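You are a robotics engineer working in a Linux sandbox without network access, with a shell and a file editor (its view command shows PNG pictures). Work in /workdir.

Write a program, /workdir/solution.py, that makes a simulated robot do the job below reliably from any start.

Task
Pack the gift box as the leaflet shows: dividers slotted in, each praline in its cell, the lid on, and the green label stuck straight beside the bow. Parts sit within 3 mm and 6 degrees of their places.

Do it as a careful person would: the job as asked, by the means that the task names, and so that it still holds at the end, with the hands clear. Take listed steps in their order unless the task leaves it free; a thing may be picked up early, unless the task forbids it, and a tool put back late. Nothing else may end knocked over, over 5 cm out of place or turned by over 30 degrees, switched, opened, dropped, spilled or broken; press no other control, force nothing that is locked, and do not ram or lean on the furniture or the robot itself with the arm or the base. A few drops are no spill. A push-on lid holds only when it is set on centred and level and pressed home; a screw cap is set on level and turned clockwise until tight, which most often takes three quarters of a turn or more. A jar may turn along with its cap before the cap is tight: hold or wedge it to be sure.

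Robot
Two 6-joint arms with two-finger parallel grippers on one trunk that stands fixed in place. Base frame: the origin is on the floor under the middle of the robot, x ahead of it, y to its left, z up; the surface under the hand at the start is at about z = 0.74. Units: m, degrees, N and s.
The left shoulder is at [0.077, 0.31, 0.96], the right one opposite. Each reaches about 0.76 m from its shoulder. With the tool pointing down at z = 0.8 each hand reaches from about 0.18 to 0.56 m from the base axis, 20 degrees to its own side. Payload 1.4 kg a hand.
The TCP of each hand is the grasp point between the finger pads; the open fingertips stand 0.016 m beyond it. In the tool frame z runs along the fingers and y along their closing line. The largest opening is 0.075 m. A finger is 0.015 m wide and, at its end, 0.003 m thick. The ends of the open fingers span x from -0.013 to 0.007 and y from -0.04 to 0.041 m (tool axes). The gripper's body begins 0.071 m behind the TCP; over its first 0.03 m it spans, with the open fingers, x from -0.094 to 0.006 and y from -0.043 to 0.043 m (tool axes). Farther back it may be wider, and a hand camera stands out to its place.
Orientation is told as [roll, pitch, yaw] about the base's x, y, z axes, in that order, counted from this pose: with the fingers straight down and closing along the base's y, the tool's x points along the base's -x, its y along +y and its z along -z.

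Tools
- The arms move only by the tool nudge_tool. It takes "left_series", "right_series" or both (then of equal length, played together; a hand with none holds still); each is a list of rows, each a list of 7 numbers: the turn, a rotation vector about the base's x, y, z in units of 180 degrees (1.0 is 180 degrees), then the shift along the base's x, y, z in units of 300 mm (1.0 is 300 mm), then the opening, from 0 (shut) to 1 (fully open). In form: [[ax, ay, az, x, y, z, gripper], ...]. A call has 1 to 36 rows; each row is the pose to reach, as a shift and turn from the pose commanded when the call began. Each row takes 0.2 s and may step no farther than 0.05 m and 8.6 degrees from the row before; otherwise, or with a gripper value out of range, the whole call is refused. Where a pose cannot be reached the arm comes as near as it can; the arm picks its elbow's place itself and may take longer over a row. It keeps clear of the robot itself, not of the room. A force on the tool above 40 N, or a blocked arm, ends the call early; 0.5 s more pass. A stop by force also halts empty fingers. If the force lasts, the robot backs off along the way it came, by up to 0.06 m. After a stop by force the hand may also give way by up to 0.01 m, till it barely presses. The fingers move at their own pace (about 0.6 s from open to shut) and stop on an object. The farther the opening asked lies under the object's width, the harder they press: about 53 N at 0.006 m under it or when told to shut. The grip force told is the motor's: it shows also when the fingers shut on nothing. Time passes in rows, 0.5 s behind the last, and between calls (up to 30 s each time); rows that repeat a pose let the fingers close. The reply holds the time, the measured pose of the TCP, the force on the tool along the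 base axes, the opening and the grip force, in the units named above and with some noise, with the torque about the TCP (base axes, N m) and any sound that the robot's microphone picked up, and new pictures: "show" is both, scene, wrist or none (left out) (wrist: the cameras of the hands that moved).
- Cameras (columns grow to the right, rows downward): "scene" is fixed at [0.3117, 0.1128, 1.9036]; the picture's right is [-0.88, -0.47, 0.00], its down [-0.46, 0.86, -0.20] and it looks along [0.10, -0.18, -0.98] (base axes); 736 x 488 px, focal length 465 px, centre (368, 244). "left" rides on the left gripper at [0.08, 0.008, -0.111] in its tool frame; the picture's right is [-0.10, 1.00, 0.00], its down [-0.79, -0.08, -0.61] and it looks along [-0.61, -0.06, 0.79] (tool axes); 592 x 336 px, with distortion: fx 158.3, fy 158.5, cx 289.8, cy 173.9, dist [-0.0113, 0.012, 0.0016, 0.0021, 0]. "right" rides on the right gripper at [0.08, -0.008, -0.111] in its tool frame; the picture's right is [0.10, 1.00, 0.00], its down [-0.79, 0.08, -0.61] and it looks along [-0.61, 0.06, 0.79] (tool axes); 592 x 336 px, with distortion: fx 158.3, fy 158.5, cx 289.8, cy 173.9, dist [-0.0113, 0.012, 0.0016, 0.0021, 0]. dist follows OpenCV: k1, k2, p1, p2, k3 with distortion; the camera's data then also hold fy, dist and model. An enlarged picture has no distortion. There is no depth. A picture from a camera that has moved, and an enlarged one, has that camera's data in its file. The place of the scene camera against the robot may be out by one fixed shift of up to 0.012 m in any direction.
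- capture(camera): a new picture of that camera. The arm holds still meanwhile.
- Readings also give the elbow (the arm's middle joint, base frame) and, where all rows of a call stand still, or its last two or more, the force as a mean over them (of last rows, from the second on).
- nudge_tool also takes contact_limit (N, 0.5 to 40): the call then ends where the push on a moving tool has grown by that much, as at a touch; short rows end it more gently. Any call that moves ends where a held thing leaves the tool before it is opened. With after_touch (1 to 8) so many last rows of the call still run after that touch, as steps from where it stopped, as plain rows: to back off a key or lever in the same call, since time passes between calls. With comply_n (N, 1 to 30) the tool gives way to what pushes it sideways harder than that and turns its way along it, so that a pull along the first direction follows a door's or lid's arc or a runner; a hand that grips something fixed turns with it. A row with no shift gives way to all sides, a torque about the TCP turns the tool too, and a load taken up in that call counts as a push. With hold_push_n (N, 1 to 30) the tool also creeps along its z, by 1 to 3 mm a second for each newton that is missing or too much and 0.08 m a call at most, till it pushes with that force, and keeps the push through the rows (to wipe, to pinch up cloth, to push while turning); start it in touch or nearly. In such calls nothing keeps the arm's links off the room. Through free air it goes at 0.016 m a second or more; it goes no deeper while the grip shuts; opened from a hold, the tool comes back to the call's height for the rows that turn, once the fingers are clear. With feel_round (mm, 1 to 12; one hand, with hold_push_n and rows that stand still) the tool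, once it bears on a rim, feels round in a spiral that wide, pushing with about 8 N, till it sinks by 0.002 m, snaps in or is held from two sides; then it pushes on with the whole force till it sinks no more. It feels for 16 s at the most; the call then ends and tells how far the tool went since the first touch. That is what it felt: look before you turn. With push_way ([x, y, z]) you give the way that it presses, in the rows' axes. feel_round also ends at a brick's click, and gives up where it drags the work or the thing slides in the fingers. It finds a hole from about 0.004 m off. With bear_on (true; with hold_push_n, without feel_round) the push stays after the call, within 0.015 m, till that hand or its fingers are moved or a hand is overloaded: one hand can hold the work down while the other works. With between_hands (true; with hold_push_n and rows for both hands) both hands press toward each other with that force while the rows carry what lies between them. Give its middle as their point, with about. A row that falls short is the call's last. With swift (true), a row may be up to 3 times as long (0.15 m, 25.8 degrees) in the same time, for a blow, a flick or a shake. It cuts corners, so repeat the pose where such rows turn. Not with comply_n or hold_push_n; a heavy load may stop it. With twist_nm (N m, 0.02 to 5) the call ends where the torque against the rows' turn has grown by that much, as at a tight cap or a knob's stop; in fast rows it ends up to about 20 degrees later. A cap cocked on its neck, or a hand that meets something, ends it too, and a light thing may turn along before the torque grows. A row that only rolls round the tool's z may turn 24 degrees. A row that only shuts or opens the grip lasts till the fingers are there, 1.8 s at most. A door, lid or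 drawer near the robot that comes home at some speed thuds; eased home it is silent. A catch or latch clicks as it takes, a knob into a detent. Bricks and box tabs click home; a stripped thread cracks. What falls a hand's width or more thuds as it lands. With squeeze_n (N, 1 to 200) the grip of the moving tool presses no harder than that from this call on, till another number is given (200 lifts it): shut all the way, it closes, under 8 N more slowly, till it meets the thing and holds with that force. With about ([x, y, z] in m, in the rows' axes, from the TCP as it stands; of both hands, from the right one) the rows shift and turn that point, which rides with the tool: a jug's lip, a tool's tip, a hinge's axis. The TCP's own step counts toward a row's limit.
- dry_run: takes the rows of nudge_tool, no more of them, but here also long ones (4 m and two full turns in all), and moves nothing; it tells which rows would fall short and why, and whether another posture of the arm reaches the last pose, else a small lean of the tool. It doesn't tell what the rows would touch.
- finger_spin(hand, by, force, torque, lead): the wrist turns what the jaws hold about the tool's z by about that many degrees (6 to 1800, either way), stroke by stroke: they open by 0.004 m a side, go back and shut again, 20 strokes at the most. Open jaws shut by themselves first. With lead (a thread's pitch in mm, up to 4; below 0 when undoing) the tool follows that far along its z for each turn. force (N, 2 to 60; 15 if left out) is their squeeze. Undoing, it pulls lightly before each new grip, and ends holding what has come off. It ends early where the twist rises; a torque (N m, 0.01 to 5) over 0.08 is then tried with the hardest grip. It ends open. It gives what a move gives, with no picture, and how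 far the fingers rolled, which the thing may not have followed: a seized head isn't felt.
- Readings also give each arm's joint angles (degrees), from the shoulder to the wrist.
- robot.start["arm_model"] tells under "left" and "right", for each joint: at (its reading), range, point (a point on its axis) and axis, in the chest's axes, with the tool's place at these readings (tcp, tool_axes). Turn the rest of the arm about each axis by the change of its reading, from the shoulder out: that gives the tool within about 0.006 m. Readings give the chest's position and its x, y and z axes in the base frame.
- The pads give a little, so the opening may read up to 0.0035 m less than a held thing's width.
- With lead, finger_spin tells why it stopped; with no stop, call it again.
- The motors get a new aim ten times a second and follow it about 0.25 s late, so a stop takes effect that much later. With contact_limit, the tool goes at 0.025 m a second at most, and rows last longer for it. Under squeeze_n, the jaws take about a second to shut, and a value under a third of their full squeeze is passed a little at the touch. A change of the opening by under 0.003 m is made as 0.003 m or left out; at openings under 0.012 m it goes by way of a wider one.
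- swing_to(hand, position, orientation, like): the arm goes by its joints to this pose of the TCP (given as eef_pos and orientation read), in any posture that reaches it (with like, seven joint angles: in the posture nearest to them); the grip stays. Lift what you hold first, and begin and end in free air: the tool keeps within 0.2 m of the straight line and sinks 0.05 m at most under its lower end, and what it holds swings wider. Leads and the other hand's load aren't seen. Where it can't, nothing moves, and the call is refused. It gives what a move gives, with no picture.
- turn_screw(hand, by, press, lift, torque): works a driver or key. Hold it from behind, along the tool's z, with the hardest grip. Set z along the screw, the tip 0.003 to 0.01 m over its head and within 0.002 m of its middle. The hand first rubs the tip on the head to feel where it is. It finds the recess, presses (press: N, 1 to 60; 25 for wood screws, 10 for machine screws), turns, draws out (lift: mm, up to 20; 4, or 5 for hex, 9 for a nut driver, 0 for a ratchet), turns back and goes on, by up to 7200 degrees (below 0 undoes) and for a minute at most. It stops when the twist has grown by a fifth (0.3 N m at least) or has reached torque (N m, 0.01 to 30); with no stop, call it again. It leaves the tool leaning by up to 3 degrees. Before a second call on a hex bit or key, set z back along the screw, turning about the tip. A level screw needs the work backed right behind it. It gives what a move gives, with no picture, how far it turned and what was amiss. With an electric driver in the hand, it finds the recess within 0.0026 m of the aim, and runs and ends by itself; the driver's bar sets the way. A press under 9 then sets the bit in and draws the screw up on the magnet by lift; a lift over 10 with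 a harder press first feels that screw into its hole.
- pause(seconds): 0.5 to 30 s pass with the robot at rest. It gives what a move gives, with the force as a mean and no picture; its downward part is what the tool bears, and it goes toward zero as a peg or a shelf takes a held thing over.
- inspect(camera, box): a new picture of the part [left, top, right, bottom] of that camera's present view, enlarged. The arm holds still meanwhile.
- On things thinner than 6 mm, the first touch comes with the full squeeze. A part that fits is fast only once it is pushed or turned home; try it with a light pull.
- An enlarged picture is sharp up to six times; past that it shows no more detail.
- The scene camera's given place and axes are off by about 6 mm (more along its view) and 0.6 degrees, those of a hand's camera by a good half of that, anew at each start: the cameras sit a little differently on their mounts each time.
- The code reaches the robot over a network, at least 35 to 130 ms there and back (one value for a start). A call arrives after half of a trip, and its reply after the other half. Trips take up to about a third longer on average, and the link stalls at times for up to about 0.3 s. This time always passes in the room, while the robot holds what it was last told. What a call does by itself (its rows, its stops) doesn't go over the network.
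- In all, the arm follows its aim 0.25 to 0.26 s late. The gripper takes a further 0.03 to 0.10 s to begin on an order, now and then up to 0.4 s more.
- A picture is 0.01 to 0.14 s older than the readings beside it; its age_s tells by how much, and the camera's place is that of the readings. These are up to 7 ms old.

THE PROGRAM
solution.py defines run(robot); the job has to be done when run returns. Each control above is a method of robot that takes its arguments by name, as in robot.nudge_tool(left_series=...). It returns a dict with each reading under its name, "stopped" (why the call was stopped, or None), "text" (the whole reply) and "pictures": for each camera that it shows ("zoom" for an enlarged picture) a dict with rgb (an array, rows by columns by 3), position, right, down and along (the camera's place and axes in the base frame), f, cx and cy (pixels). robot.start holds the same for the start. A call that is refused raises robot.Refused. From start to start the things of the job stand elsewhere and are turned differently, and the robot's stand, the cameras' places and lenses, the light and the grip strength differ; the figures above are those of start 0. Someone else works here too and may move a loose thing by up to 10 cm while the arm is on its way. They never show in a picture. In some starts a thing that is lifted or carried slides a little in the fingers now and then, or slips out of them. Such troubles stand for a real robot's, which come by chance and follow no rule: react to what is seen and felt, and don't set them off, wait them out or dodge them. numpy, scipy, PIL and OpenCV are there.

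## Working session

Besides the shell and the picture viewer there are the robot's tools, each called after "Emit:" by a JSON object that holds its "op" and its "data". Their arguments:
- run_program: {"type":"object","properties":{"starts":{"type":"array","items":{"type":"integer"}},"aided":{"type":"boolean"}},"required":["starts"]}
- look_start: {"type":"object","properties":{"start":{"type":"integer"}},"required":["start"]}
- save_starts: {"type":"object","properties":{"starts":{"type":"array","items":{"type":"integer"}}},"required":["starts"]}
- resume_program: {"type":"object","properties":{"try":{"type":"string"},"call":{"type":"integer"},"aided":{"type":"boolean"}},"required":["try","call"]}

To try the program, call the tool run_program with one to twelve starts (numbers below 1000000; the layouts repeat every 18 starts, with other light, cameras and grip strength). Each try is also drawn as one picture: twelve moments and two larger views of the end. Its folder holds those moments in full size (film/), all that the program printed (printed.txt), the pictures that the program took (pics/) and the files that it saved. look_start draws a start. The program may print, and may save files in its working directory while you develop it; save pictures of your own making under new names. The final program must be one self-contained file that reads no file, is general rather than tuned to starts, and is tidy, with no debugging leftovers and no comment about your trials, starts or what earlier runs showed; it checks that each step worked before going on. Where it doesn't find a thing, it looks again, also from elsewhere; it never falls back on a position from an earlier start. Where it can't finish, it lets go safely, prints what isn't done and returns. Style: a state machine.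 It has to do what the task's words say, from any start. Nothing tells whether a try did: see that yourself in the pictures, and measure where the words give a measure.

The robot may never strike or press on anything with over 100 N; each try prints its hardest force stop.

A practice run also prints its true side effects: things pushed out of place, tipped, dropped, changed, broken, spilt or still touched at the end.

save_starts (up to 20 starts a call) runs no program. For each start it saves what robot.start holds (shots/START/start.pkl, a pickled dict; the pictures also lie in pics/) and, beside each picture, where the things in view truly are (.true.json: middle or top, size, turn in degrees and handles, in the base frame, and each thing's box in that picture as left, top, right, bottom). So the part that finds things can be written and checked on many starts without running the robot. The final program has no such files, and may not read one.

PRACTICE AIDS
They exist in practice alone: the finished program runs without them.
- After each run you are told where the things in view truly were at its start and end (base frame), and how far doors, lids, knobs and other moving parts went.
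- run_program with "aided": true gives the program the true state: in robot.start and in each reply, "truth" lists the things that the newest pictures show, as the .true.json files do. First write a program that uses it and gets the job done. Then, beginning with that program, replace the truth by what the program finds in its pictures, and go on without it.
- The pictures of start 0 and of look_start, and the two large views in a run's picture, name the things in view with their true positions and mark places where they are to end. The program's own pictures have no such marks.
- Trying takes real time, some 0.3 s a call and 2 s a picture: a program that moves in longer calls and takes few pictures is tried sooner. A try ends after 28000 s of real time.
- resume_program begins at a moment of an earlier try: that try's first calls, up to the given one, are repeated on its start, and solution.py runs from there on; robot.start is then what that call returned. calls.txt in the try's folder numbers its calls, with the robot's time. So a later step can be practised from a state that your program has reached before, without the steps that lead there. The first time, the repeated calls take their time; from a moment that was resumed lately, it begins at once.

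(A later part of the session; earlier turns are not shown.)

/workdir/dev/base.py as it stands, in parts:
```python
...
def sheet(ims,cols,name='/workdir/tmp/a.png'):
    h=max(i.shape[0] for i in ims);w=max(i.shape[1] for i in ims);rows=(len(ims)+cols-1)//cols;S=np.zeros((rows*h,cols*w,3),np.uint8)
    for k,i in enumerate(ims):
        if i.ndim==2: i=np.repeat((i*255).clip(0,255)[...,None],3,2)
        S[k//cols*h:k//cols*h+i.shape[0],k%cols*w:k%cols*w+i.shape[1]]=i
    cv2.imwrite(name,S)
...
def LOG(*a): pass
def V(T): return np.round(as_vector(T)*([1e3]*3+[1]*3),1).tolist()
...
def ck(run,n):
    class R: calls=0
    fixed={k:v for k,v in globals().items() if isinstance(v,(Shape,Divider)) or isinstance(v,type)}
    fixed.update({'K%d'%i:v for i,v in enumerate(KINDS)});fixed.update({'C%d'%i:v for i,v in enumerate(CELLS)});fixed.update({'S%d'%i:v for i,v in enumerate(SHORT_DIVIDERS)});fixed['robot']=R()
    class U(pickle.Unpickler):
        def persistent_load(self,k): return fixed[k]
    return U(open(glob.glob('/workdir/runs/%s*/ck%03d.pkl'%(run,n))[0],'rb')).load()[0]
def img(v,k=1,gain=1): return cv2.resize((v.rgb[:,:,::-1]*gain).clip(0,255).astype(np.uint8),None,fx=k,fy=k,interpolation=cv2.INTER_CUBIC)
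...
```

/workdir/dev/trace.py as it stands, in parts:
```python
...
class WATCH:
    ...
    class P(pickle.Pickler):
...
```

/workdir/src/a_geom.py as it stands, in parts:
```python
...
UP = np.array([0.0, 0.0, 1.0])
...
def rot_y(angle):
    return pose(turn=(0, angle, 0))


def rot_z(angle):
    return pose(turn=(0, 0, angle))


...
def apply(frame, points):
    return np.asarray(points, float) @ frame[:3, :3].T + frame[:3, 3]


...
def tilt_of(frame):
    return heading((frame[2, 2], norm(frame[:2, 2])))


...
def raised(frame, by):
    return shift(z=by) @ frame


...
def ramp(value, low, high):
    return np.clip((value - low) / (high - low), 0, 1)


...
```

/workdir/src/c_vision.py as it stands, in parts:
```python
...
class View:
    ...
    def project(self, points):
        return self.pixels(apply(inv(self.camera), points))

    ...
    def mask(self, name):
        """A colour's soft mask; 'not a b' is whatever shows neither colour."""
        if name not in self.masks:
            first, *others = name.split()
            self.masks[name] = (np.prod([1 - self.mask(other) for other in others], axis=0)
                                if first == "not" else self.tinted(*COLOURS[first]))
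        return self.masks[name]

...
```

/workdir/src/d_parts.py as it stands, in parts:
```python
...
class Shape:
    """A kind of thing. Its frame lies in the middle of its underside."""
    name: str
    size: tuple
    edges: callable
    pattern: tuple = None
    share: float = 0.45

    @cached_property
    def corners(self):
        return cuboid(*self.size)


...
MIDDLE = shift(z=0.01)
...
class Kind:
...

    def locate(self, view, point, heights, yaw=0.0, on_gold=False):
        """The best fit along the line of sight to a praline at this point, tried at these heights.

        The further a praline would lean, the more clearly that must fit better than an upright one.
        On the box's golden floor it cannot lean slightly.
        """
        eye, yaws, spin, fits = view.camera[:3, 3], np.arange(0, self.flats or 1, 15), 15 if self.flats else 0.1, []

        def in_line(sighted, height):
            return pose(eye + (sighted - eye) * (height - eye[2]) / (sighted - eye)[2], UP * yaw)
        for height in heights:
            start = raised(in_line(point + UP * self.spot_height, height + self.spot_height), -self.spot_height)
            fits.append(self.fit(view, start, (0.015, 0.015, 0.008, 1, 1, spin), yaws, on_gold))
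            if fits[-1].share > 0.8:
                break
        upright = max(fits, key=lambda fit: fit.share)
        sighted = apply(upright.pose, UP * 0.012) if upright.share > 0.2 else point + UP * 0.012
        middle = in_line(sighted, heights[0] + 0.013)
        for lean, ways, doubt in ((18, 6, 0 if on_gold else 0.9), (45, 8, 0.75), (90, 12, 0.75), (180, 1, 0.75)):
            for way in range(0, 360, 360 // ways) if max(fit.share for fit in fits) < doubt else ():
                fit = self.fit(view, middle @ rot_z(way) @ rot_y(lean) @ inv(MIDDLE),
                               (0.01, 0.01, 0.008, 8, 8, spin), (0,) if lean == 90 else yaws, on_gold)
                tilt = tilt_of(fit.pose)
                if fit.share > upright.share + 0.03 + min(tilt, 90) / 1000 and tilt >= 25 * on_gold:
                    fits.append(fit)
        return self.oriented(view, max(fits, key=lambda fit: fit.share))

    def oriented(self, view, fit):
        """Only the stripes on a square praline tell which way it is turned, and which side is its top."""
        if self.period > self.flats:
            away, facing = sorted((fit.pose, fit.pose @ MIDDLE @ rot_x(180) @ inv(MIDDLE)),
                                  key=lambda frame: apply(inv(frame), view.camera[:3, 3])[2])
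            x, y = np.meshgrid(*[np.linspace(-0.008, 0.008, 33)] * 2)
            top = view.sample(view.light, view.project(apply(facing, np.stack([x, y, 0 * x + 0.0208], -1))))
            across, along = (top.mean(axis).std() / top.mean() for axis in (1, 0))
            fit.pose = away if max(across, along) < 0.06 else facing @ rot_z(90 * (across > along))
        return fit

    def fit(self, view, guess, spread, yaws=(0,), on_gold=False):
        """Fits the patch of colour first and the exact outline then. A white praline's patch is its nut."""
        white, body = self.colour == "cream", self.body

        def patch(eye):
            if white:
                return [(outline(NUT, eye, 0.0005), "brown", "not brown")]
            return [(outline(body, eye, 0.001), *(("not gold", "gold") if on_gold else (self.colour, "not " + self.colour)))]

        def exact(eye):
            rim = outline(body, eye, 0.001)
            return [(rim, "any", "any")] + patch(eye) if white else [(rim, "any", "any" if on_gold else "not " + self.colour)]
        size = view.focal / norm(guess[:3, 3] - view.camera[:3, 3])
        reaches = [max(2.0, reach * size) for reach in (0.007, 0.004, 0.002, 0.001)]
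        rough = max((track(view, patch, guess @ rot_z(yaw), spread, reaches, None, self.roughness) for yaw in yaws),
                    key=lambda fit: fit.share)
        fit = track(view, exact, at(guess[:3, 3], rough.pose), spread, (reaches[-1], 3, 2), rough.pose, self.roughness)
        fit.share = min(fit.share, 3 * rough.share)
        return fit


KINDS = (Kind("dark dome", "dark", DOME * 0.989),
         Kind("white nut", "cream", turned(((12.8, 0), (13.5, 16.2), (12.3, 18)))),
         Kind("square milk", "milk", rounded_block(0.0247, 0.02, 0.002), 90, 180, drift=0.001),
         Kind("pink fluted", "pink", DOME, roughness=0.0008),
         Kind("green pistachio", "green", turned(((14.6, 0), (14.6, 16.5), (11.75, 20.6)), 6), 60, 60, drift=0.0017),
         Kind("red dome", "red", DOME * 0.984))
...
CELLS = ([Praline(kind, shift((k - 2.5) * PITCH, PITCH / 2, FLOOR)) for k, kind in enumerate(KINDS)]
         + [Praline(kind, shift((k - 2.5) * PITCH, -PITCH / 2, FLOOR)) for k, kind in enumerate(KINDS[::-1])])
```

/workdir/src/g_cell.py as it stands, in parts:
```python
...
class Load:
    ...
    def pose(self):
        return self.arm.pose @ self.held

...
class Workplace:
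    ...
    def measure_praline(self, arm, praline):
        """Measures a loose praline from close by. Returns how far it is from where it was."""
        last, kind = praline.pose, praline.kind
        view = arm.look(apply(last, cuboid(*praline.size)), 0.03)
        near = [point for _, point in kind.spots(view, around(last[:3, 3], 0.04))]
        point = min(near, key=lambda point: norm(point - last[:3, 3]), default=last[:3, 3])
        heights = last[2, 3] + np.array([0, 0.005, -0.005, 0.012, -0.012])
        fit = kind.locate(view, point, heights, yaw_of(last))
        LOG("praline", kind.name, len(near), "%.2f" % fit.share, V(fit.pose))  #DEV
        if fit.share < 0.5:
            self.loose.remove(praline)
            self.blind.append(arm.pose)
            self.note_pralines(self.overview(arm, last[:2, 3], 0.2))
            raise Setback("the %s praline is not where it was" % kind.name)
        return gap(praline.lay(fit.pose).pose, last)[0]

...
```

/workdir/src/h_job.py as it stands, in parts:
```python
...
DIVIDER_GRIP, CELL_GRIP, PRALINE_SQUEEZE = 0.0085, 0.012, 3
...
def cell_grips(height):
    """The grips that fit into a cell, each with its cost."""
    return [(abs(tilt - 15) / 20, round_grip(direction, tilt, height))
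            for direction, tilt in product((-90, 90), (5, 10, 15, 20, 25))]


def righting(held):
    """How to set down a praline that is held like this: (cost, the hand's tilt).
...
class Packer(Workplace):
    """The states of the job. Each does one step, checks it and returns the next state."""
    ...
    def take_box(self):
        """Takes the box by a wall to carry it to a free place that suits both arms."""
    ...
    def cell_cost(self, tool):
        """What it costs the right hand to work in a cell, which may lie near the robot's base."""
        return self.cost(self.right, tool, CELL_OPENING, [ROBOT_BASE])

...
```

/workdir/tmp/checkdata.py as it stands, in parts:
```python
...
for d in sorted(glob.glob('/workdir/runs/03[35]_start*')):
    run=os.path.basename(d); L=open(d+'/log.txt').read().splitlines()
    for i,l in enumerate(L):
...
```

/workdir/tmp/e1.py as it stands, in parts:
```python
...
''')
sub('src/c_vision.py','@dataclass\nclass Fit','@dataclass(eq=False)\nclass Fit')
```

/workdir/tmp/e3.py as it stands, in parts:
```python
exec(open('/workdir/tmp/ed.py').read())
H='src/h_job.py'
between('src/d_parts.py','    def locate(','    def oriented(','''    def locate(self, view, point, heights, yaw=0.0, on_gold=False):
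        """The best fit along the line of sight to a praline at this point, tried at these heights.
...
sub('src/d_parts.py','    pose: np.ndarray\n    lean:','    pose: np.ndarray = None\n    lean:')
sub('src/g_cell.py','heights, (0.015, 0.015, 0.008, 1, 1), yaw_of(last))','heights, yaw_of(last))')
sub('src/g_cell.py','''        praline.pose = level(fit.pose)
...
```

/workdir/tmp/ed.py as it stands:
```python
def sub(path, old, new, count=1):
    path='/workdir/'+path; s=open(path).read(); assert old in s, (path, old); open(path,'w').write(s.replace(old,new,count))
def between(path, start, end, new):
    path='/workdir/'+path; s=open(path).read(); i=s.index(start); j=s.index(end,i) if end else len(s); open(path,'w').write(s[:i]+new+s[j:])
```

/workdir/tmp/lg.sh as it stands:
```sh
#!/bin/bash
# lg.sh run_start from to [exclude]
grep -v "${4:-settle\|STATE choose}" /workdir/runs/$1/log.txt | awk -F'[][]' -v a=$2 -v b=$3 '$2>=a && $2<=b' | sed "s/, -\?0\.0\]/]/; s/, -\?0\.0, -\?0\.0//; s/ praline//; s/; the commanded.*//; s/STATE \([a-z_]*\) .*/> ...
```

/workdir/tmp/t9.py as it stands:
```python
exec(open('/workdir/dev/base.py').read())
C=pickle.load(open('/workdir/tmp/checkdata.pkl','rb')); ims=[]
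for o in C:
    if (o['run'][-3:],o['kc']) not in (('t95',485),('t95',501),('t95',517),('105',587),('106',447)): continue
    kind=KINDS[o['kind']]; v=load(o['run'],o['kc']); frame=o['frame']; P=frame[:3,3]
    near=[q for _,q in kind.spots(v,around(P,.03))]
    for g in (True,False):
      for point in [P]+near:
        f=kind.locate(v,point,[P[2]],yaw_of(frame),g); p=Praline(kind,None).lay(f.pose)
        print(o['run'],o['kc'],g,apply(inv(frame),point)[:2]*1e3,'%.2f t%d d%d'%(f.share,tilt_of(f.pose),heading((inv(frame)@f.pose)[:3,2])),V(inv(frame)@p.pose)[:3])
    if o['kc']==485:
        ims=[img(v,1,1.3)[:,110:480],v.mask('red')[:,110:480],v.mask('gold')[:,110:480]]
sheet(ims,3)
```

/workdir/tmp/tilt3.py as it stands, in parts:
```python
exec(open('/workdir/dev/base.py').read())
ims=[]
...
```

```bash
cd /workdir && cat > tmp/e4.py <<'EOF'
exec(open('/workdir/tmp/ed.py').read())
between('src/d_parts.py','    def locate(','    def oriented(','''    def locate(self, view, point, heights, yaw=0.0, on_gold=False):
        """The best fit along the line of sight to a praline at this point, tried at these heights.

        Where an upright praline fits badly, ever more leaning ones are tried; they must fit clearly better.
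        """
        eye, yaws, spin, fits = view.camera[:3, 3], np.arange(0, self.flats or 1, 15), 15 if self.flats else 0.1, []

        def in_line(sighted, height):
            return pose(eye + (sighted - eye) * (height - eye[2]) / (sighted - eye)[2], UP * yaw)
        for height in heights:
            start = raised(in_line(point + UP * self.spot_height, height + self.spot_height), -self.spot_height)
            fits.append(self.fit(view, start, (0.015, 0.015, 0.008, 1, 1, spin), yaws, on_gold))
            if fits[-1].share > 0.8:
                break
        best = max(fits, key=lambda fit: fit.share)
        middle = in_line(apply(best.pose if best.share > 0.2 else pose(point), UP * 0.012), heights[0] + 0.013)
        slight = [rot_z(way) @ rot_y(18) for way in range(0, 360, 60)]
        steep = [rot_z(way) @ rot_y(lean) for lean in (45, 90) for way in range(0, 360, 30)] + [rot_y(180)]
        for leans, doubt, margin in ((slight, 0.75 if on_gold else 0.9, 0.05), (steep, 0.75, 0.09)):
            if best.share < doubt:
                fit = max((self.fit(view, middle @ lean @ inv(MIDDLE), (0.01, 0.01, 0.008, 8, 8, spin),
                                    yaws[:1] if abs(lean[2, 2]) < 0.1 else yaws, on_gold) for lean in leans),
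                          key=lambda fit: fit.merit)
                best = fit if fit.merit > best.merit + margin else best
        return self.oriented(view, best)

''')
sub('src/d_parts.py','        fit.share = min(fit.share, 3 * rough.share)\n','        fit.share = min(fit.share, 3 * rough.share)\n        fit.merit = fit.share + rough.share\n')
sub('src/c_vision.py','    share: float\n','    share: float\n    merit: float = 0.0\n')
EOF
python3 tmp/e4.py; python3 tmp/tilt3.py; python3 tmp/t9.py | grep True | cut -c1-100;  timeout 400 python3 tmp/tilt2.py
```

```text
035_start105 489 dark dome 1 0.95 t23 [485.94  70.45 749.97] 0.8
035_start105 535 dark dome 1 0.82 t96 [481.86  18.91 749.32] 2.6
035_start105 542 dark dome 1 0.81 t94 [484.55  18.92 753.05] 2.7
035_start105 554 dark dome 1 0.66 t46 [503.03  25.78 752.97] 2.7
035_start105 565 dark dome 1 0.90 t89 [313.2   32.18 752.06] 2.7
035_start105 567 dark dome 1 0.75 t89 [313.46  31.85 752.11] 2.7
035_start105 587 dark dome 0 0.81 t92 [278.08 -96.93 760.44] 2.4
035_start106 447 green pistachio 1 0.95 t37 [ 290.84 -147.39  763.1 ] 1.2
035_start106 461 green pistachio 1 0.95 t36 [ 289.97 -146.84  762.75] 1.2
035_start105 732 green pistachio 1 1.00 t0 [ 416.74 -174.53  753.74] 0.2
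035_start105 687 white nut 1 0.81 t0 [ 311.5  -118.13  753.48] 0.1
032_start41 267 square milk 1 0.96 t2 [451.38 284.58 751.98] 7.2
035_start105 587 True [ 0. -0.] 0.81 t95 d5 [0.7, -4.2, 2.9]
035_start106 447 True [0. 0.] 0.96 t38 d-90 [-0.1, 1.5, 6.4]
035_start106 447 True [-0.9   1.54] 0.96 t38 d-90 [-0.1, 1.5, 6.4]
035_start95 485 True [0. 0.] 0.66 t91 d-91 [-0.5, 7.6, 5.3]
035_start95 485 True [-0.57  8.  ] 0.66 t91 d-91 [-0.5, 7.6, 5.3]
035_start95 501 True [ 0. -0.] 0.71 t90 d-91 [-0.5, 7.6, 5.3]
035_start95 501 True [-0.59  8.04] 0.73 t90 d-91 [-0.5, 7.6, 5.3]
035_start95 517 True [0. 0.] 0.77 t89 d-92 [-0.5, 7.5, 5.5]
035_start95 517 True [-0.69  7.85] 0.78 t89 d-92 [-0.5, 7.5, 5.5]
354
t32 441 pink  true t0 old 0.00 new 0.00 t0 z-6.3 2.7s
t64 462 dark  true t21 old 0.79 new 0.84 t13 z-1.3 0.9s
t68 449 squar true t0 old 0.00 new 0.00 t180 z-0.5 6.8s
t74 428 white true t0 old 0.70 new 0.68 t51 z-2.8 1.7s
106 284 squar true t0 old 0.00 new 0.00 t179 z-0.5 5.0s
t98 494 pink  true t0 old 0.00 new 0.00 t0 z-5.5 1.8s
175 103.73123836517334
```

```bash
cd /workdir && cat > tmp/e5.py <<'EOF'
exec(open('/workdir/tmp/ed.py').read())
sub('src/d_parts.py','fit.share + rough.share\n','fit.share + rough.share / 2\n')
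sub('src/d_parts.py','0.9, 0.05), (steep, 0.75, 0.09))','0.9, 0.04), (steep, 0.75, 0.08))')
sub('src/g_cell.py','LOG("praline", kind.name, len(near), "%.2f" % fit.share,','LOG("praline", kind.name, len(near), "%.2f t%d" % (fit.share, tilt_of(fit.pose)),')
EOF
python3 tmp/e5.py; cat > dev/exp_lie.py <<'EOF'
# dev only: lays the first praline of every kind on its side when it is staged, and stops after the first row
_stage = Packer.stage_praline
def stage_praline(self):
    load = self.load; done = DEV.setdefault('laid', set())
    if load.thing.kind not in done:
        done.add(load.thing.kind); tilt = righting(load.held)[1]
        turn = 70 if tilt > 15 else -70
        middle = pose(apply(load.held, MIDDLE[:3, 3]))
        options = [middle @ rot_y(s * 75) @ inv(middle) @ load.held for s in (1, -1)]
        load.held = min(options, key=lambda h: righting(h)[0]); LOG('LAID', load.thing.kind.name, tilt, righting(load.held))
    return _stage(self)
Packer.stage_praline = stage_praline
_take = Packer.take_praline
def take_praline(self):
    return self.finish if len(self.packed) >= 6 else _take(self)
Packer.take_praline = take_praline
EOF
./build.sh dev/exp_lie.py; python3 tmp/tilt3.py | cut -c1-60; cat > tmp/t12.py <<'EOF'
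exec(open('/workdir/dev/base.py').read())
for d in sorted(glob.glob('/workdir/runs/035_start*')):
    run=d.split('/')[-1]; L=open(d+'/log.txt').read().splitlines(); n=[int(l[1:l.index(']')]) for l in L if 'STATE take_box' in l][0]
    j=ck(run,n)
    class Stop(Exception): pass
    def approach(*a): raise Stop
    j.approach=approach; oc=cheapest; got=[]
    def cheapest(*a,**k):
        r=oc(*a,**k); got.append(r); return r
    try: j.take_box()
    except Stop: pass
    cheapest=oc; P=got[0]
    print(run,V(P)[:2],V(P)[5],[[round(min(c+j.cell_cost(P@CELLS[i].pose@g) for c,g in cell_grips(CELL_GRIP)),1)] for i in (0,5,6,11)])
EOF
python3 tmp/t12.py
```

```text
035_start105 489 dark dome 1 0.95 t23 [485.94  70.45 749.97]
035_start105 535 dark dome 1 0.82 t96 [481.86  18.91 749.32]
035_start105 542 dark dome 1 0.81 t94 [484.55  18.92 753.05]
035_start105 554 dark dome 1 0.70 t94 [503.42  27.32 751.78]
035_start105 565 dark dome 1 0.90 t89 [313.2   32.18 752.06]
035_start105 567 dark dome 1 0.75 t89 [313.46  31.85 752.11]
035_start105 587 dark dome 0 0.81 t92 [278.08 -96.93 760.44]
035_start106 447 green pistachio 1 0.95 t37 [ 290.84 -147.39
035_start106 461 green pistachio 1 0.95 t36 [ 289.97 -146.84
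035_start105 732 green pistachio 1 1.00 t0 [ 416.74 -174.53 
035_start105 687 white nut 1 0.81 t0 [ 311.5  -118.13  753.4
032_start41 267 square milk 1 0.96 t2 [451.38 284.58 751.98]
035_start102 [355.0, -130.0] 160.0 [[0.0], [0.0], [0.0], [0.0]]
035_start105 [370.0, -145.0] 150.0 [[0.0], [0.0], [0.0], [0.0]]
035_start106 [370.0, -160.0] 150.0 [[0.0], [0.0], [0.0], [0.0]]
035_start107 [370.0, -160.0] 150.0 [[0.0], [0.0], [0.0], [0.0]]
035_start90 [370.0, -160.0] 150.0 [[0.0], [0.0], [0.0], [0.0]]
035_start91 [355.0, -205.0] 160.0 [[0.0], [0.1], [0.0], [0.0]]
035_start93 [370.0, -160.0] 150.0 [[0.0], [0.0], [0.0], [0.0]]
035_start95 [355.0, -115.0] 160.0 [[0.0], [0.0], [0.0], [0.0]]
035_start96 [370.0, -160.0] 150.0 [[0.0], [0.0], [0.0], [0.0]]
035_start97 [370.0, -160.0] 150.0 [[0.0], [0.0], [0.0], [0.0]]
035_start98 [370.0, -160.0] 150.0 [[0.0], [0.0], [0.0], [0.0]]
035_start99 [370.0, -145.0] 150.0 [[0.0], [0.0], [0.0], [0.0]]
```

Emit:
{"op": "run_program", "data": {"starts": [95,106,93], "aided": true}}

```text
start 95: the program ran to its end; ended at 1055 s after 457 calls; force stops 0; side effects: none; picture: runs/037_start95/film.png
truly, at the start (base frame, m): praline box middle [0.384, -0.087, 0.756], turned -54.0 degrees; long divider middle [0.59, -0.403, 0.752], turned -97.0 degrees; short divider middle [0.52, -0.293, 0.752], turned -7.0 degrees; short divider middle [0.514, -0.343, 0.752], turned -7.0 degrees; short divider middle [0.507, -0.392, 0.752], turned -7.0 degrees; short divider middle [0.501, -0.442, 0.752], turned -7.0 degrees; short divider middle [0.495, -0.492, 0.752], turned -7.0 degrees; dark dome praline middle [0.441, 0.136, 0.755], turned -135.0 degrees; dark dome praline middle [0.448, 0.07, 0.756], turned 31.0 degrees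; white nut praline middle [0.589, 0.252, 0.754], turned -92.0 degrees; white nut praline middle [0.696, 0.16, 0.749], turned -82.0 degrees; square milk praline middle [0.454, 0.277, 0.755], turned -34.0 degrees; square milk praline middle [0.473, 0.2, 0.755], turned -92.0 degrees; pink fluted praline middle [0.527, 0.14, 0.756], turned -92.0 degrees; pink fluted praline middle [0.533, 0.051, 0.754], turned -13.0 degrees; green pistachio praline middle [0.609, 0.177, 0.755], turned 99.0 degrees
truly, at the end (base frame, m): praline box middle [0.35, -0.111, 0.756], turned -19.0 degrees; long divider middle [0.35, -0.111, 0.753], turned 162.0 degrees; short divider middle [0.425, -0.135, 0.753], turned 71.0 degrees; short divider middle [0.387, -0.123, 0.753], turned 71.0 degrees; short divider middle [0.351, -0.11, 0.753], turned 72.0 degrees; short divider middle [0.313, -0.098, 0.753], turned 71.0 degrees; short divider middle [0.276, -0.086, 0.752], turned 71.0 degrees; dark dome praline middle [0.436, -0.159, 0.756], turned 149.0 degrees; dark dome praline middle [0.448, 0.07, 0.756], turned 31.0 degrees; white nut praline middle [0.4, -0.147, 0.754], turned -117.0 degrees; white nut praline middle [0.696, 0.16, 0.749], turned -82.0 degrees; square milk praline middle [0.362, -0.134, 0.755], turned -19.0 degrees; square milk praline middle [0.473, 0.2, 0.755], turned -92.0 degrees; pink fluted praline middle [0.325, -0.122, 0.755], turned -51.0 degrees; pink fluted praline middle [0.533, 0.051, 0.754], turned -13.0 degrees; green pistachio praline middle [0.288, -0.11, 0.755], turned 39.0 degrees
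Not done: pack a red dome praline, pack a green pistachio praline, pack a pink fluted praline, pack a square milk praline, pack a white nut praline, pack a dark dome praline, put the lid on, stick the label on

start 106: the program ran to its end; ended at 919 s after 526 calls; force stops 0; side effects: none; picture: runs/037_start106/film.png
truly, at the start (base frame, m): praline box middle [0.408, -0.129, 0.756], turned 69.0 degrees; long divider middle [0.616, -0.45, 0.752], turned -103.0 degrees; short divider middle [0.557, -0.334, 0.752], turned -13.0 degrees; short divider middle [0.546, -0.383, 0.752], turned -13.0 degrees; short divider middle [0.535, -0.432, 0.752], turned -13.0 degrees; short divider middle [0.524, -0.48, 0.752], turned -13.0 degrees; short divider middle [0.513, -0.529, 0.752], turned -13.0 degrees; dark dome praline middle [0.317, 0.089, 0.751], turned -177.0 degrees; dark dome praline middle [0.409, 0.109, 0.751], turned 171.0 degrees; white nut praline middle [0.634, 0.258, 0.752], turned 169.0 degrees; white nut praline middle [0.602, 0.208, 0.754], turned -90.0 degrees; square milk praline middle [0.474, 0.34, 0.75], turned -159.0 degrees; square milk praline middle [0.483, 0.228, 0.755], turned 82.0 degrees; pink fluted praline middle [0.545, 0.152, 0.756], turned -90.0 degrees; pink fluted praline middle [0.553, 0.067, 0.755], turned -29.0 degrees; green pistachio praline middle [0.602, 0.152, 0.755], turned -90.0 degrees
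truly, at the end (base frame, m): praline box middle [0.364, -0.161, 0.756], turned -31.0 degrees; long divider middle [0.364, -0.161, 0.753], turned 149.0 degrees; short divider middle [0.432, -0.201, 0.753], turned 59.0 degrees; short divider middle [0.398, -0.181, 0.753], turned 59.0 degrees; short divider middle [0.364, -0.161, 0.753], turned 59.0 degrees; short divider middle [0.33, -0.141, 0.753], turned 59.0 degrees; short divider middle [0.297, -0.121, 0.752], turned 59.0 degrees; dark dome praline middle [0.438, -0.226, 0.756], turned 154.0 degrees; dark dome praline middle [0.409, 0.109, 0.751], turned 171.0 degrees; white nut praline middle [0.634, 0.258, 0.752], turned 169.0 degrees; white nut praline middle [0.602, 0.208, 0.754], turned -90.0 degrees; square milk praline middle [0.246, 0.059, 0.75], turned 161.0 degrees; square milk praline middle [0.483, 0.228, 0.755], turned 82.0 degrees; pink fluted praline middle [0.545, 0.152, 0.756], turned -90.0 degrees; pink fluted praline middle [0.553, 0.067, 0.755], turned -29.0 degrees; green pistachio praline middle [0.602, 0.152, 0.755], turned -90.0 degrees
Giving up: the square milk praline keeps moving
Not done: pack a white nut praline, pack a square milk praline, pack a pink fluted praline, pack a green pistachio praline, pack a red dome praline, pack a red dome praline, pack a green pistachio praline, pack a pink fluted praline, pack a square milk praline, pack a white nut praline, pack a dark dome praline, put the lid on, stick the label on

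start 93: the program ran to its end; ended at 1125 s after 482 calls; force stops 0; side effects: none; picture: runs/037_start93/film.png
truly, at the start (base frame, m): praline box middle [0.392, -0.178, 0.756], turned -106.0 degrees; long divider middle [0.469, -0.505, 0.752], turned -114.0 degrees; short divider middle [0.433, -0.38, 0.752], turned -24.0 degrees; short divider middle [0.413, -0.425, 0.752], turned -24.0 degrees; short divider middle [0.393, -0.471, 0.752], turned -24.0 degrees; short divider middle [0.373, -0.517, 0.752], turned -24.0 degrees; short divider middle [0.352, -0.563, 0.752], turned -24.0 degrees; dark dome praline middle [0.488, 0.115, 0.756], turned 54.0 degrees; dark dome praline middle [0.478, 0.056, 0.756], turned -87.0 degrees; white nut praline middle [0.602, 0.215, 0.754], turned -90.0 degrees; white nut praline middle [0.665, 0.145, 0.749], turned -52.0 degrees; square milk praline middle [0.488, 0.216, 0.755], turned -90.0 degrees; square milk praline middle [0.488, 0.159, 0.755], turned -90.0 degrees; pink fluted praline middle [0.545, 0.102, 0.756], turned -90.0 degrees; pink fluted praline middle [0.57, 0.031, 0.756], turned -173.0 degrees; green pistachio praline middle [0.64, 0.085, 0.753], turned 68.0 degrees
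truly, at the end (base frame, m): praline box middle [0.364, -0.16, 0.756], turned 149.0 degrees; long divider middle [0.364, -0.16, 0.753], turned 149.0 degrees; short divider middle [0.43, -0.201, 0.753], turned 59.0 degrees; short divider middle [0.397, -0.181, 0.753], turned 59.0 degrees; short divider middle [0.364, -0.161, 0.753], turned 59.0 degrees; short divider middle [0.33, -0.139, 0.753], turned 59.0 degrees; short divider middle [0.297, -0.12, 0.752], turned 59.0 degrees; dark dome praline middle [0.436, -0.226, 0.756], turned 100.0 degrees; dark dome praline middle [0.478, 0.056, 0.756], turned -87.0 degrees; white nut praline middle [0.341, 0.059, 0.753], turned -77.0 degrees; white nut praline middle [0.403, -0.207, 0.754], turned -67.0 degrees; square milk praline middle [0.488, 0.216, 0.755], turned -90.0 degrees; square milk praline middle [0.37, -0.188, 0.755], turned -31.0 degrees; pink fluted praline middle [0.336, -0.167, 0.755], turned -46.0 degrees; pink fluted praline middle [0.57, 0.031, 0.756], turned -173.0 degrees; green pistachio praline middle [0.303, -0.147, 0.755], turned 87.0 degrees
Not done: pack a red dome praline, pack a green pistachio praline, pack a pink fluted praline, pack a square milk praline, pack a white nut praline, pack a dark dome praline, put the lid on, stick the label on
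```

```bash
cd /workdir && cat > tmp/pr.sh <<'EOF'
#!/bin/bash
# pr.sh run_start : condensed praline story
grep "SETB\|LAID\|DROP\|\] praline\|\] take \|look at\|stray\|\] check \|raked" /workdir/runs/$1/log.txt | python3 -c "
import sys,re
out=''
for l in sys.stdin:
    l=l.strip(); n=l[1:l.index(']')]; l=l[l.index(']')+2:]
    m=re.match(r'praline (\w+) \w+ (\d) ([\d.]+) t(\d+) \[([-\d.]+), ([-\d.]+), ([-\d.]+)',l)
    if m: out+=' %s:%s %s/t%s@%d,%d'%(n,m[1][:3],m[3][1:] if m[3]<'1' else '1',m[4],float(m[5]),float(m[6]))+('(0sp)' if m[2]=='0' else ''); continue
    m=re.match(r'take (\w)\w+ (\w+)_grip ([\d.]+)',l)
    if m: out+=' >%s.%s %s'%(m[1],m[2][:4],m[3]); continue
    m=re.match(r'look at (\w+) \w+ ([\d.]+) t(\d+)',l)
    if m: out+=' %s:look %s %s/t%s'%(n,m[1][:3],m[2],m[3]); continue
    m=re.match(r'check \w+ \w+ \[([-\d.]+), ([-\d.]+),.*, ([-\d.]+)\] ?(.*)',l)
    if m: out+=' chk %s,%s,%s %s\n'%(m[1],m[2],m[3],m[4].replace(\"('TRUE', \",'T').replace(' ','')); continue
    if l.startswith('SETB'): out+=' %s:!!%s\n'%(n,l[8:70].replace(' praline','').replace('the ','')); continue
    out+=' '+l.split()[0]
print(out)"
EOF
chmod +x tmp/pr.sh; for s in 95 106 93; do echo "== $s"; tmp/pr.sh 037_start$s | cut -c1-330; done
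```

```text
== 95
 242:squ .94/t0@450,284 244:squ .94/t0@450,283 >l.fetc 0.21 LAID 255:squ .99/t0@274,28 >r.pack 0.27 274:look squ 1.00/t0 chk 0.0,-1.5,-1.0 ,0,0)
 277:dar .80/t22@440,144 279:dar .86/t26@439,143 >l.fetc 0.37 LAID 290:dar 1/t0@315,17 292:dar 1/t0@314,18 >r.pack 0.02 309:look dar 1.00/t0 chk 1.0,-1.2,-0.6 ,0,-12)
 312:red .98/t0@528,263 >l.fetc 0.00 LAID 324:red 1/t0@277,23 >r.pack 0.05 339:look red 1.00/t0 chk -1.3,0.5,-0.0 
 342:pin .99/t0@523,148 >l.fetc 0.00 LAID 354:pin .99/t0@281,24 >r.pack 0.01 370:look pin 1.00/t0 chk 0.6,-0.5,-0.4 ,0,28)
 373:whi .90/t1@586,259 >l.fetc 0.08 LAID 386:whi .95/t0@298,34 >r.pack 0.05 406:look whi 0.84/t0 chk -0.3,-1.2,-0.5 ,0,22)
 409:gre .82/t0@606,182 411:gre .94/t3@605,182 >l.fetc 0.44 LAID 420:gre .97/t89@287,33 420:!!there is no grip on green pistachio
 427:gre .95/t90@280,35 >l.fetc 2.21 437:gre .96/t1@342,34 >r.pack 0.03 456:look gre 1.00/t0 chk 0.5,-0.2,0.0 ,0,-2)

== 106
 253:dar 1/t0@312,90 >l.fetc 0.00 LAID 265:dar 1/t0@250,93 >r.pack 0.12 286:look dar 1.00/t0 chk 0.4,-2.0,-1.6 ,0,5)
 289:squ .98/t1@467,341 291:squ .90/t1@468,341 >l.fetc 0.10 LAID 304:squ .99/t0@242,63 307:squ 1/t0@242,63 310:squ 1/t0@242,63 313:squ 1/t0@242,63 316:squ 1/t0@242,63 319:squ 1/t0@242,63 319:!!square milk keeps moving
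 326:squ .98/t0@242,63 329:squ 1/t0@242,63 332:squ .98/t0@242,63 335:squ .98/t0@242,63 338:squ .99/t0@242,63 341:squ .99/t0@242,63 341:!!square milk keeps moving
 349:squ .99/t0@242,63 352:squ 1/t0@242,63 355:squ .99/t0@242,63 358:squ .99/t0@242,63 361:squ .99/t0@242,63 364:squ .98/t0@242,63 364:!!square milk keeps moving
 372:squ .99/t0@242,63 375:squ .99/t0@242,63 378:squ .99/t0@242,63 381:squ .98/t0@242,63 384:squ .99/t0@242,63 387:squ .99/t0@242,63 387:!!square milk keeps moving
 395:squ .98/t0@242,63 398:squ .98/t0@242,63 401:squ .99/t0@242,63 404:squ 1/t0@242,63 407:squ .99/t0@242,63 410:squ 1/t0@242,63 410:!!square milk keeps moving
 418:squ 1/t0@242,63 421:squ 1/t0@242,63 424:squ .99/t0@242,63 427:squ 1/t0@242,63 430:squ .98/t0@242,63 433:squ .99/t0@242,63 433:!!square milk keeps moving
 441:squ .99/t0@242,63 444:squ .99/t0@242,63 447:squ .99/t0@242,63 450:squ 1/t0@242,63 453:squ .98/t0@242,63 456:squ .99/t0@242,63 456:!!square milk keeps moving
 464:squ .98/t0@242,63 467:squ 1/t0@242,63 470:squ .99/t0@242,63 473:squ .98/t0@242,63 476:squ 1/t0@242,63 479:squ 1/t0@242,63 479:!!square milk keeps moving
 487:squ 1/t0@242,63 490:squ 1/t0@242,63 493:squ 1/t0@242,63 496:squ .98/t0@242,63 499:squ .98/t0@242,63 502:squ 1/t0@242,63 502:!!square milk keeps moving
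 510:squ .99/t0@242,63 513:squ 1/t0@242,63 516:squ 1/t0@242,63 519:squ .99/t0@242,63 522:squ 1/t0@242,63 525:squ 1/t0@243,63 525:!!square milk keeps moving

== 93
 239:squ 1/t0@482,158 241:squ 1/t0@482,157 >l.fetc 0.16 LAID 253:squ 1/t0@308,25 >r.pack 0.17 269:look squ 1.00/t0 chk -0.3,0.8,0.8 ,0,0)
 272:dar 1/t0@483,116 >l.fetc 0.00 LAID 283:dar .99/t0@313,29 >r.pack 0.00 297:look dar 1.00/t0 chk 1.0,-2.2,-1.7 ,0,11)
 311:look dar 1.00/t0 chk 1.6,-1.4,-0.8 ,0,10)
 314:red .98/t0@539,216 >l.fetc 0.00 LAID 327:red .94/t0@308,23 >r.pack 0.26 345:look red 1.00/t0 chk -0.8,-0.4,-0.0 
 348:pin .98/t0@541,103 >l.fetc 0.03 LAID 360:pin .99/t0@302,22 >r.pack 0.01 378:look pin 1.00/t0 chk 0.2,0.0,0.7 ,0,-16)
 381:whi .93/t1@596,217 >l.fetc 0.17 LAID 393:whi .00/t0@311,28(0sp) 395:!!white nut is not where it was
 402:whi .74/t4@659,148 >l.fetc 0.61 413:whi .95/t1@343,1 >r.pack 0.03 433:look whi 0.90/t0 chk 0.4,-0.6,-0.9 ,0,25)
 436:gre .94/t12@634,87 >l.fetc 0.70 LAID 449:gre .86/t90@276,63 449:!!there is no grip on green pistachio
 456:gre .90/t90@272,67 >l.fetc 1.98 466:gre .95/t0@344,0 >r.pack 0.03 481:look gre 1.00/t0 chk -0.2,0.4,0.9 ,0,-2)
```

```bash
cd /workdir && W=220 tmp/lg.sh 037_start106 291 311 | head -20; for s in 95 106 93; do grep "in hand\|release\|\] check" runs/037_start$s/log.txt | cut -c1-125; done
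```

```text
[291] square milk 1 0.90 t1 [468.6, 341.4, 737.9, 1.1, 0.4, 20.8]
[291] take left fetch_grip 0.10 [-3.1, 0.0, 24.0, 0.0, 165.0]
[295] pinch 0.0235
[295] >stage_praline
[295] LAID square milk 15 (np.float64(1.3750000000000002), np.int64(-35))
[295] stage [254.0, 58.5, 744.4, -4.5, -24.7, -20.4] (np.float64(1.3750000000000002), np.int64(-35))
[298] opened 0.0237 0.0439
[299] >take_praline
[300] TEXT left hand out of reach, approached as far as the arm can: row 3 (row 3: joint 4 at its end (1 is at the shoulder); short by 0.005 m and 0.0 degrees)
[302] TEXT right hand out of reach, approached as far as the arm can: row 12 (row 12: the arm would meet the other arm; short by 0.01 m and 2.0 degrees)
[304] square milk 1 0.99 t0 [242.7, 63.4, 741.6, -0.0, 0.7, -19.0]
[305] TEXT right hand out of reach, approached as far as the arm can: row 2 (row 2: the arm would meet the other arm; short by 0.032 m and 6.0 degrees)
[307] square milk 1 1.00 t0 [242.2, 63.7, 741.5, 0.0, 0.7, -19.0]
[308] TEXT right hand out of reach, approached as far as the arm can: row 2 (row 2: the arm would meet the other arm; short by 0.033 m and 6.0 degrees)
[310] square milk 1 1.00 t0 [242.5, 63.8, 741.4, 0.1, 0.7, -19.1]
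[311] TEXT right hand out of reach, approached as far as the arm can: row 2 (row 2: the arm would meet the other arm; short by 0.032 m and 6.0 degrees)
[262] in hand 0.58 [0.6, -1.3, 0.3, 0.9, 0.1, -1.5]
[269] release [-0.3, -1.1, 4.6, 0.1, -0.0, -0.0] ('TRUE', [-0.5, -1.2], 1, 0)
[274] check square milk [0.0, -1.5, 1.0, -0.4, 0.8, -0.4] ('TRUE', [0.4, -1.0], 0, 0)
[299] in hand 0.88 [0.6, 0.6, -0.0, -1.8, 0.0, 0.0]
[304] release [0.4, 0.2, 4.8, 0.3, -0.3, -44.9] ('TRUE', [1.3, -0.5], 0, -12)
[309] check dark dome [1.0, -1.2, 0.9, -0.6, 0.1, -0.0] ('TRUE', [1.2, -0.6], 0, -12)
[331] in hand 0.72 [0.5, -0.0, 0.4, 0.7, 0.0, 0.0]
[334] release [-0.4, 0.7, 3.2, 0.5, 0.2, -135.0] 
[339] check red dome [-1.3, 0.5, 2.9, -0.1, 0.3, -0.0] 
[360] in hand 1.00 [0.1, -0.6, 0.0, 0.3, 0.0, -0.0]
[365] release [0.2, 0.2, 2.1, 0.4, 0.2, -120.1] ('TRUE', [0.4, -0.4], 1, 28)
[370] check pink fluted [0.6, -0.5, 0.2, -0.7, 1.0, -0.0] ('TRUE', [0.5, -0.4], 0, 28)
[391] in hand 0.92 [0.5, 0.8, 0.6, 1.6, 0.0, -0.0]
[401] release [-0.5, -0.0, 3.7, 0.1, -0.0, -135.0] ('TRUE', [-0.6, -0.6], 1, 22)
[406] check white nut [-0.3, -1.2, -1.5, -0.6, 0.4, -0.0] ('TRUE', [0.3, -0.5], 0, 22)
[445] in hand 0.70 [0.3, 0.2, -0.1, -0.6, 0.0, -0.1]
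[451] release [0.4, -0.9, 4.0, 0.2, 0.3, -179.9] ('TRUE', [-0.7, 0.1], 0, 0)
[456] check green pistachio [0.5, -0.2, -0.8, -0.9, 1.2, -2.4] ('TRUE', [0.6, 0.0], 0, -2)
[273] in hand 0.95 [-0.1, -0.6, -0.1, -2.2, -0.0, 0.0]
[281] release [-0.3, -0.4, 4.5, -0.4, -0.2, 179.9] ('TRUE', [0.1, -1.4], 2, 4)
[286] check dark dome [0.4, -2.0, 0.3, 0.0, 0.6, 0.0] ('TRUE', [0.8, -1.6], 0, 5)
[260] in hand 0.92 [0.1, 0.0, 0.2, -2.0, -0.0, -0.5]
[264] release [0.4, -0.3, 3.7, 0.4, -0.4, -0.0] ('TRUE', [-0.7, 0.8], 1, 0)
[269] check square milk [-0.3, 0.8, 0.9, -0.3, 0.7, 0.3] ('TRUE', [0.1, 0.8], 0, 0)
[290] in hand 0.88 [0.2, -0.8, 0.0, -0.4, 0.0, 0.0]
[292] release [-0.0, -1.0, 4.2, -0.2, -0.0, -104.7] ('TRUE', [1.2, -1.0], 1, 12)
[297] check dark dome [1.0, -2.2, 0.6, -1.3, -0.2, 0.0] ('TRUE', [0.6, -1.7], 0, 11)
[311] check dark dome [1.6, -1.4, 0.6, -1.3, -0.3, 0.0] ('TRUE', [1.7, -0.8], 0, 10)
[334] in hand 0.83 [-0.1, -0.1, 0.3, -0.3, -0.0, 0.0]
[340] release [-0.5, -0.3, 3.0, -0.3, -0.2, -120.1] 
[345] check red dome [-0.8, -0.4, 2.4, -0.0, 0.8, -0.0] 
[368] in hand 1.00 [0.1, -0.4, 0.0, 0.3, 0.0, -0.0]
[373] release [0.5, -0.2, 4.3, 0.3, 0.1, -105.0] ('TRUE', [-0.0, 0.7], 1, -14)
[378] check pink fluted [0.2, 0.0, 0.5, -0.1, 0.9, -0.0] ('TRUE', [-0.0, 0.7], 0, -16)
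[424] in hand 0.82 [-0.2, -0.2, 0.3, 3.1, -0.1, -0.0]
[428] release [0.5, -0.2, 3.2, 0.3, -0.1, -165.1] ('TRUE', [0.9, 0.6], 1, 24)
[433] check white nut [0.4, -0.6, -1.7, -1.0, 0.3, -0.0] ('TRUE', [0.8, -0.9], 0, 25)
[472] in hand 0.87 [0.2, -1.7, -0.0, -1.6, 0.0, 0.0]
[476] release [-0.0, -1.6, 3.7, -0.0, 0.0, -179.9] ('TRUE', [-0.5, 0.6], 1, 0)
[481] check green pistachio [-0.2, 0.4, -0.5, -0.2, 0.9, -1.2] ('TRUE', [0.2, 0.9], 0, -2)
```

```bash
cd /workdir && cat > tmp/t13.py <<'EOF'
exec(open('/workdir/dev/base.py').read())
ims=[]
for k in (393,395):
    v=load('037_start93',k); ims+=[img(v,1,1.1),v.mask('cream')]
for r,k in (('035_start102',357),):
    v=load(r,k); ims+=[img(v,1,1.1),v.mask('cream')]
sheet(ims,2)
EOF
python3 tmp/t13.py
```

```text
(no output)
```

View /workdir/tmp/a.png

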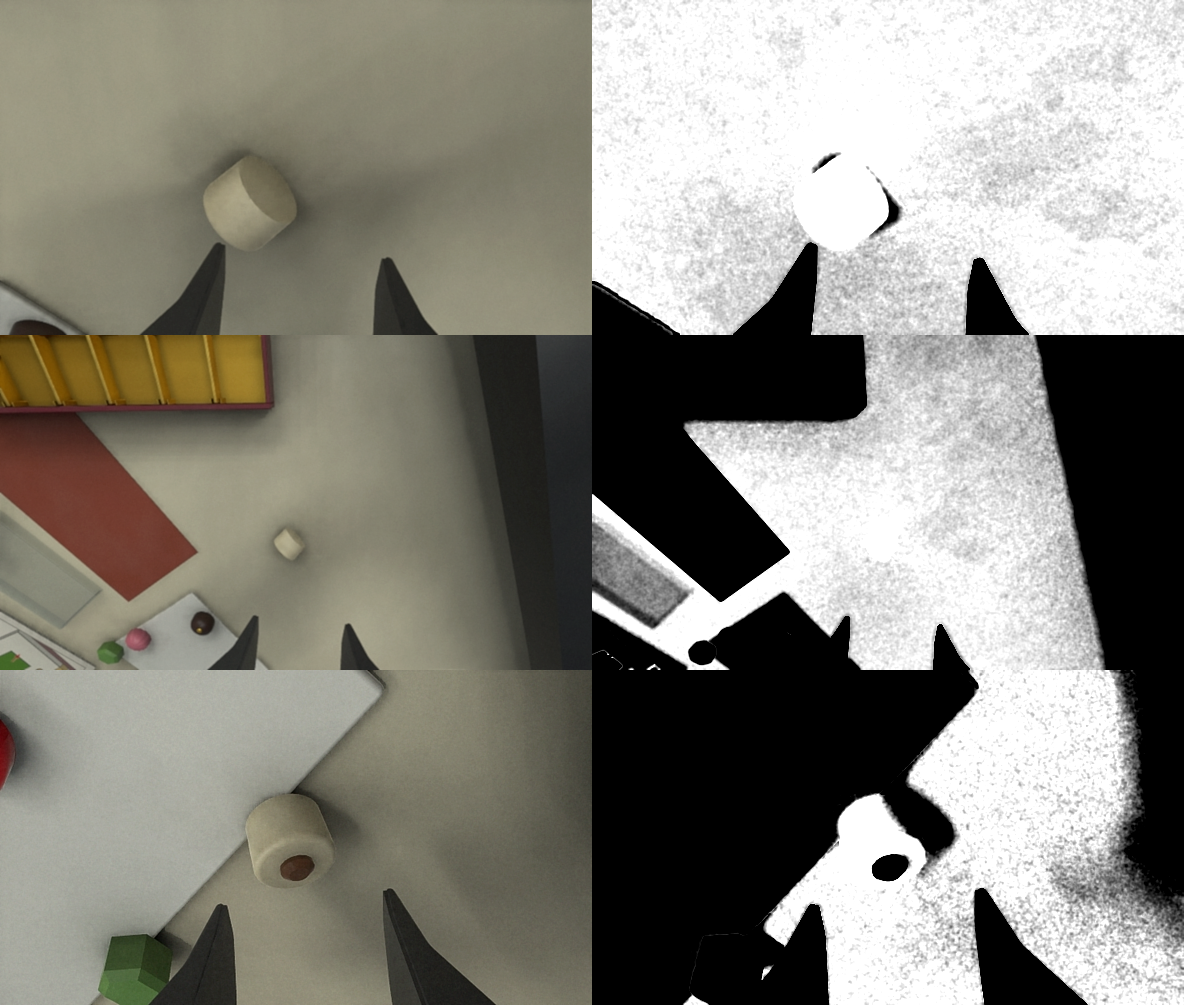

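```bash
cd /workdir && cat > tmp/t14.py <<'EOF'
exec(open('/workdir/dev/base.py').read())
O=pickle.load(open('/workdir/tmp/closeviews.pkl','rb')); seen=set(); kind=KINDS[1]
for run,k,ki,p,sh,t in O:
    if ki!=1 or sh<.6 or run in seen: continue
    seen.add(run); v=load(run,k); T=pose(np.array(p[:3])/1e3,p[3:])
    m=np.zeros(v.u.shape,np.uint8); cv2.fillConvexPoly(m,cv2.convexHull(v.project(apply(T,kind.body)).astype(np.int32)),1)
    inner=(cv2.erode(m,np.ones((9,9)))>0)&(cv2.dilate(v.mask('brown'),np.ones((9,9)))<.3)&(v.clear>.5)
    tab=(cv2.dilate(m,np.ones((15,15)))==0)&(v.mask('cream')>.3)&(v.clear>.5)
    if tab.sum()<3000: 
        print(run[-3:],'u',np.percentile(v.u[inner],[10,50,90]),'v',np.median(v.v[inner]).round(2),'no table'); continue
    print(run[-3:],'u',np.percentile(v.u[inner]*10,[10,50,90]),'v',np.median(v.v[inner]).round(2),'| table u',np.percentile(v.u[tab]*10,[10,50,90,98]),'v',np.median(v.v[tab]).round(2))
EOF
python3 tmp/t14.py; sed -n 1,25p src/e_calib.py
```

```text
t32 u [0.33 0.43 0.58] v -0.2 | table u [0.16 0.22 0.29 0.41] v -0.16
t40 u [0.38 0.48 0.56] v -0.21 | table u [0.17 0.26 0.33 0.38] v -0.15
t47 u [0.33 0.4  0.48] v -0.2 | table u [0.16 0.23 0.31 0.39] v -0.16
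t56 u [0.32 0.49 0.61] v -0.24 | table u [0.07 0.19 0.3  0.41] v -0.16
t76 u [0.34 0.47 0.58] v -0.21 | table u [0.11 0.22 0.33 0.4 ] v -0.16
t64 u [0.35 0.41 0.48] v -0.2 | table u [0.14 0.22 0.29 0.33] v -0.15
t68 u [0.41 0.48 0.53] v -0.21 | table u [0.12 0.24 0.38 0.6 ] v -0.16
t70 u [0.26 0.4  0.54] v -0.19 | table u [0.09 0.23 0.38 0.49] v -0.15
t74 u [0.36 0.55 0.64] v -0.24 | table u [0.16 0.24 0.32 0.4 ] v -0.16
102 u [0.36 0.49 0.6 ] v -0.22 | table u [0.13 0.24 0.33 0.38] v -0.15
105 u [0.31 0.4  0.51] v -0.2 | table u [0.09 0.21 0.31 0.38] v -0.16
106 u [0.31 0.39 0.48] v -0.2 | table u [0.17 0.24 0.32 0.44] v -0.15
107 u [0.34 0.43 0.53] v -0.2 | table u [0.13 0.23 0.33 0.47] v -0.15
t90 u [0.36 0.49 0.65] v -0.21 | table u [0.18 0.26 0.35 0.45] v -0.16
t91 u [0.3  0.43 0.58] v -0.2 | table u [0.11 0.22 0.33 0.4 ] v -0.15
t93 u [0.33 0.4  0.47] v -0.2 | table u [0.12 0.2  0.28 0.34] v -0.14
t96 u [0.35 0.41 0.49] v -0.2 | table u [0.15 0.23 0.3  0.33] v -0.15
t97 u [0.34 0.42 0.52] v -0.2 | table u [0.16 0.24 0.34 0.44] v -0.16
t98 u [0.38 0.53 0.6 ] v -0.23 | table u [0.2  0.28 0.34 0.42] v -0.15
t99 u [0.32 0.47 0.58] v -0.23 | table u [0.12 0.21 0.3  0.45] v -0.15


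# ---------------------------------------------------------------------------- calibration

TABLE_HUE = (0.02, -0.15)
FINGERTIPS = np.array([(0.006, y, z) for y in (-0.045, 0.045) for z in (0.016, -0.012)])


def calibrate_mount(arm):
    """Finds the camera's true place on the hand from the look of the open fingertips, if it can."""
    view = arm.look(apply(arm.pose, FINGERTIPS))
    tool, view.tool = view.tool, None
    fit = track(view, finger_edges, tool, [0.01] * 3 + [0.3] * 3, (80, 50, 30, 16, 8, 4, 2))
    LOG("mount %.2f" % fit.share, V(inv(tool) @ fit.pose))  #DEV
    if fit.share > 0.7:
        arm.mount = inv(fit.pose) @ view.camera
    return fit.share > 0.7


def balance_colours(arm):
    """Scales the camera's colours so that the table, which fills most of this view, looks as usual."""
    arm.gains = np.ones(3)
    view = arm.look([(x, y, TABLE) for x in (0.25, 0.42) for y in (-0.15, 0.15)], 0)
    bright = view.light > np.percentile(view.light, 40)
    gains = np.exp([TABLE_HUE[0] - np.median(view.u[bright]), 0, TABLE_HUE[1] - np.median(view.v[bright])])
```

```bash
cd /workdir && cat > tmp/t15.py <<'EOF'
exec(open('/workdir/dev/base.py').read())
ims=[]
L=open('/workdir/runs/035_start96/log.txt').read().splitlines(); n=[int(l[1:l.index(']')]) for l in L if 'STATE survey_far' in l][0]
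ks=sorted(int(f[-7:-4]) for f in glob.glob('/workdir/runs/035_start96/v*.pkl')); ks=[k for k in ks if k>n][1:4]
for r,k in [('037_start93',393),('037_start93',395),('035_start102',357)]+[('035_start96',k) for k in ks]:
    v=load(r,k); m=ramp(cv2.GaussianBlur(v.u-v.v,(0,0),1.2),.205,.225)*v.mask('cream')
    ims+=[cv2.resize(img(v,1,1.1),None,fx=.6,fy=.6),cv2.resize(m,None,fx=.6,fy=.6)]
sheet(ims,4)
EOF
python3 tmp/t15.py
```

```text
(no output)
```

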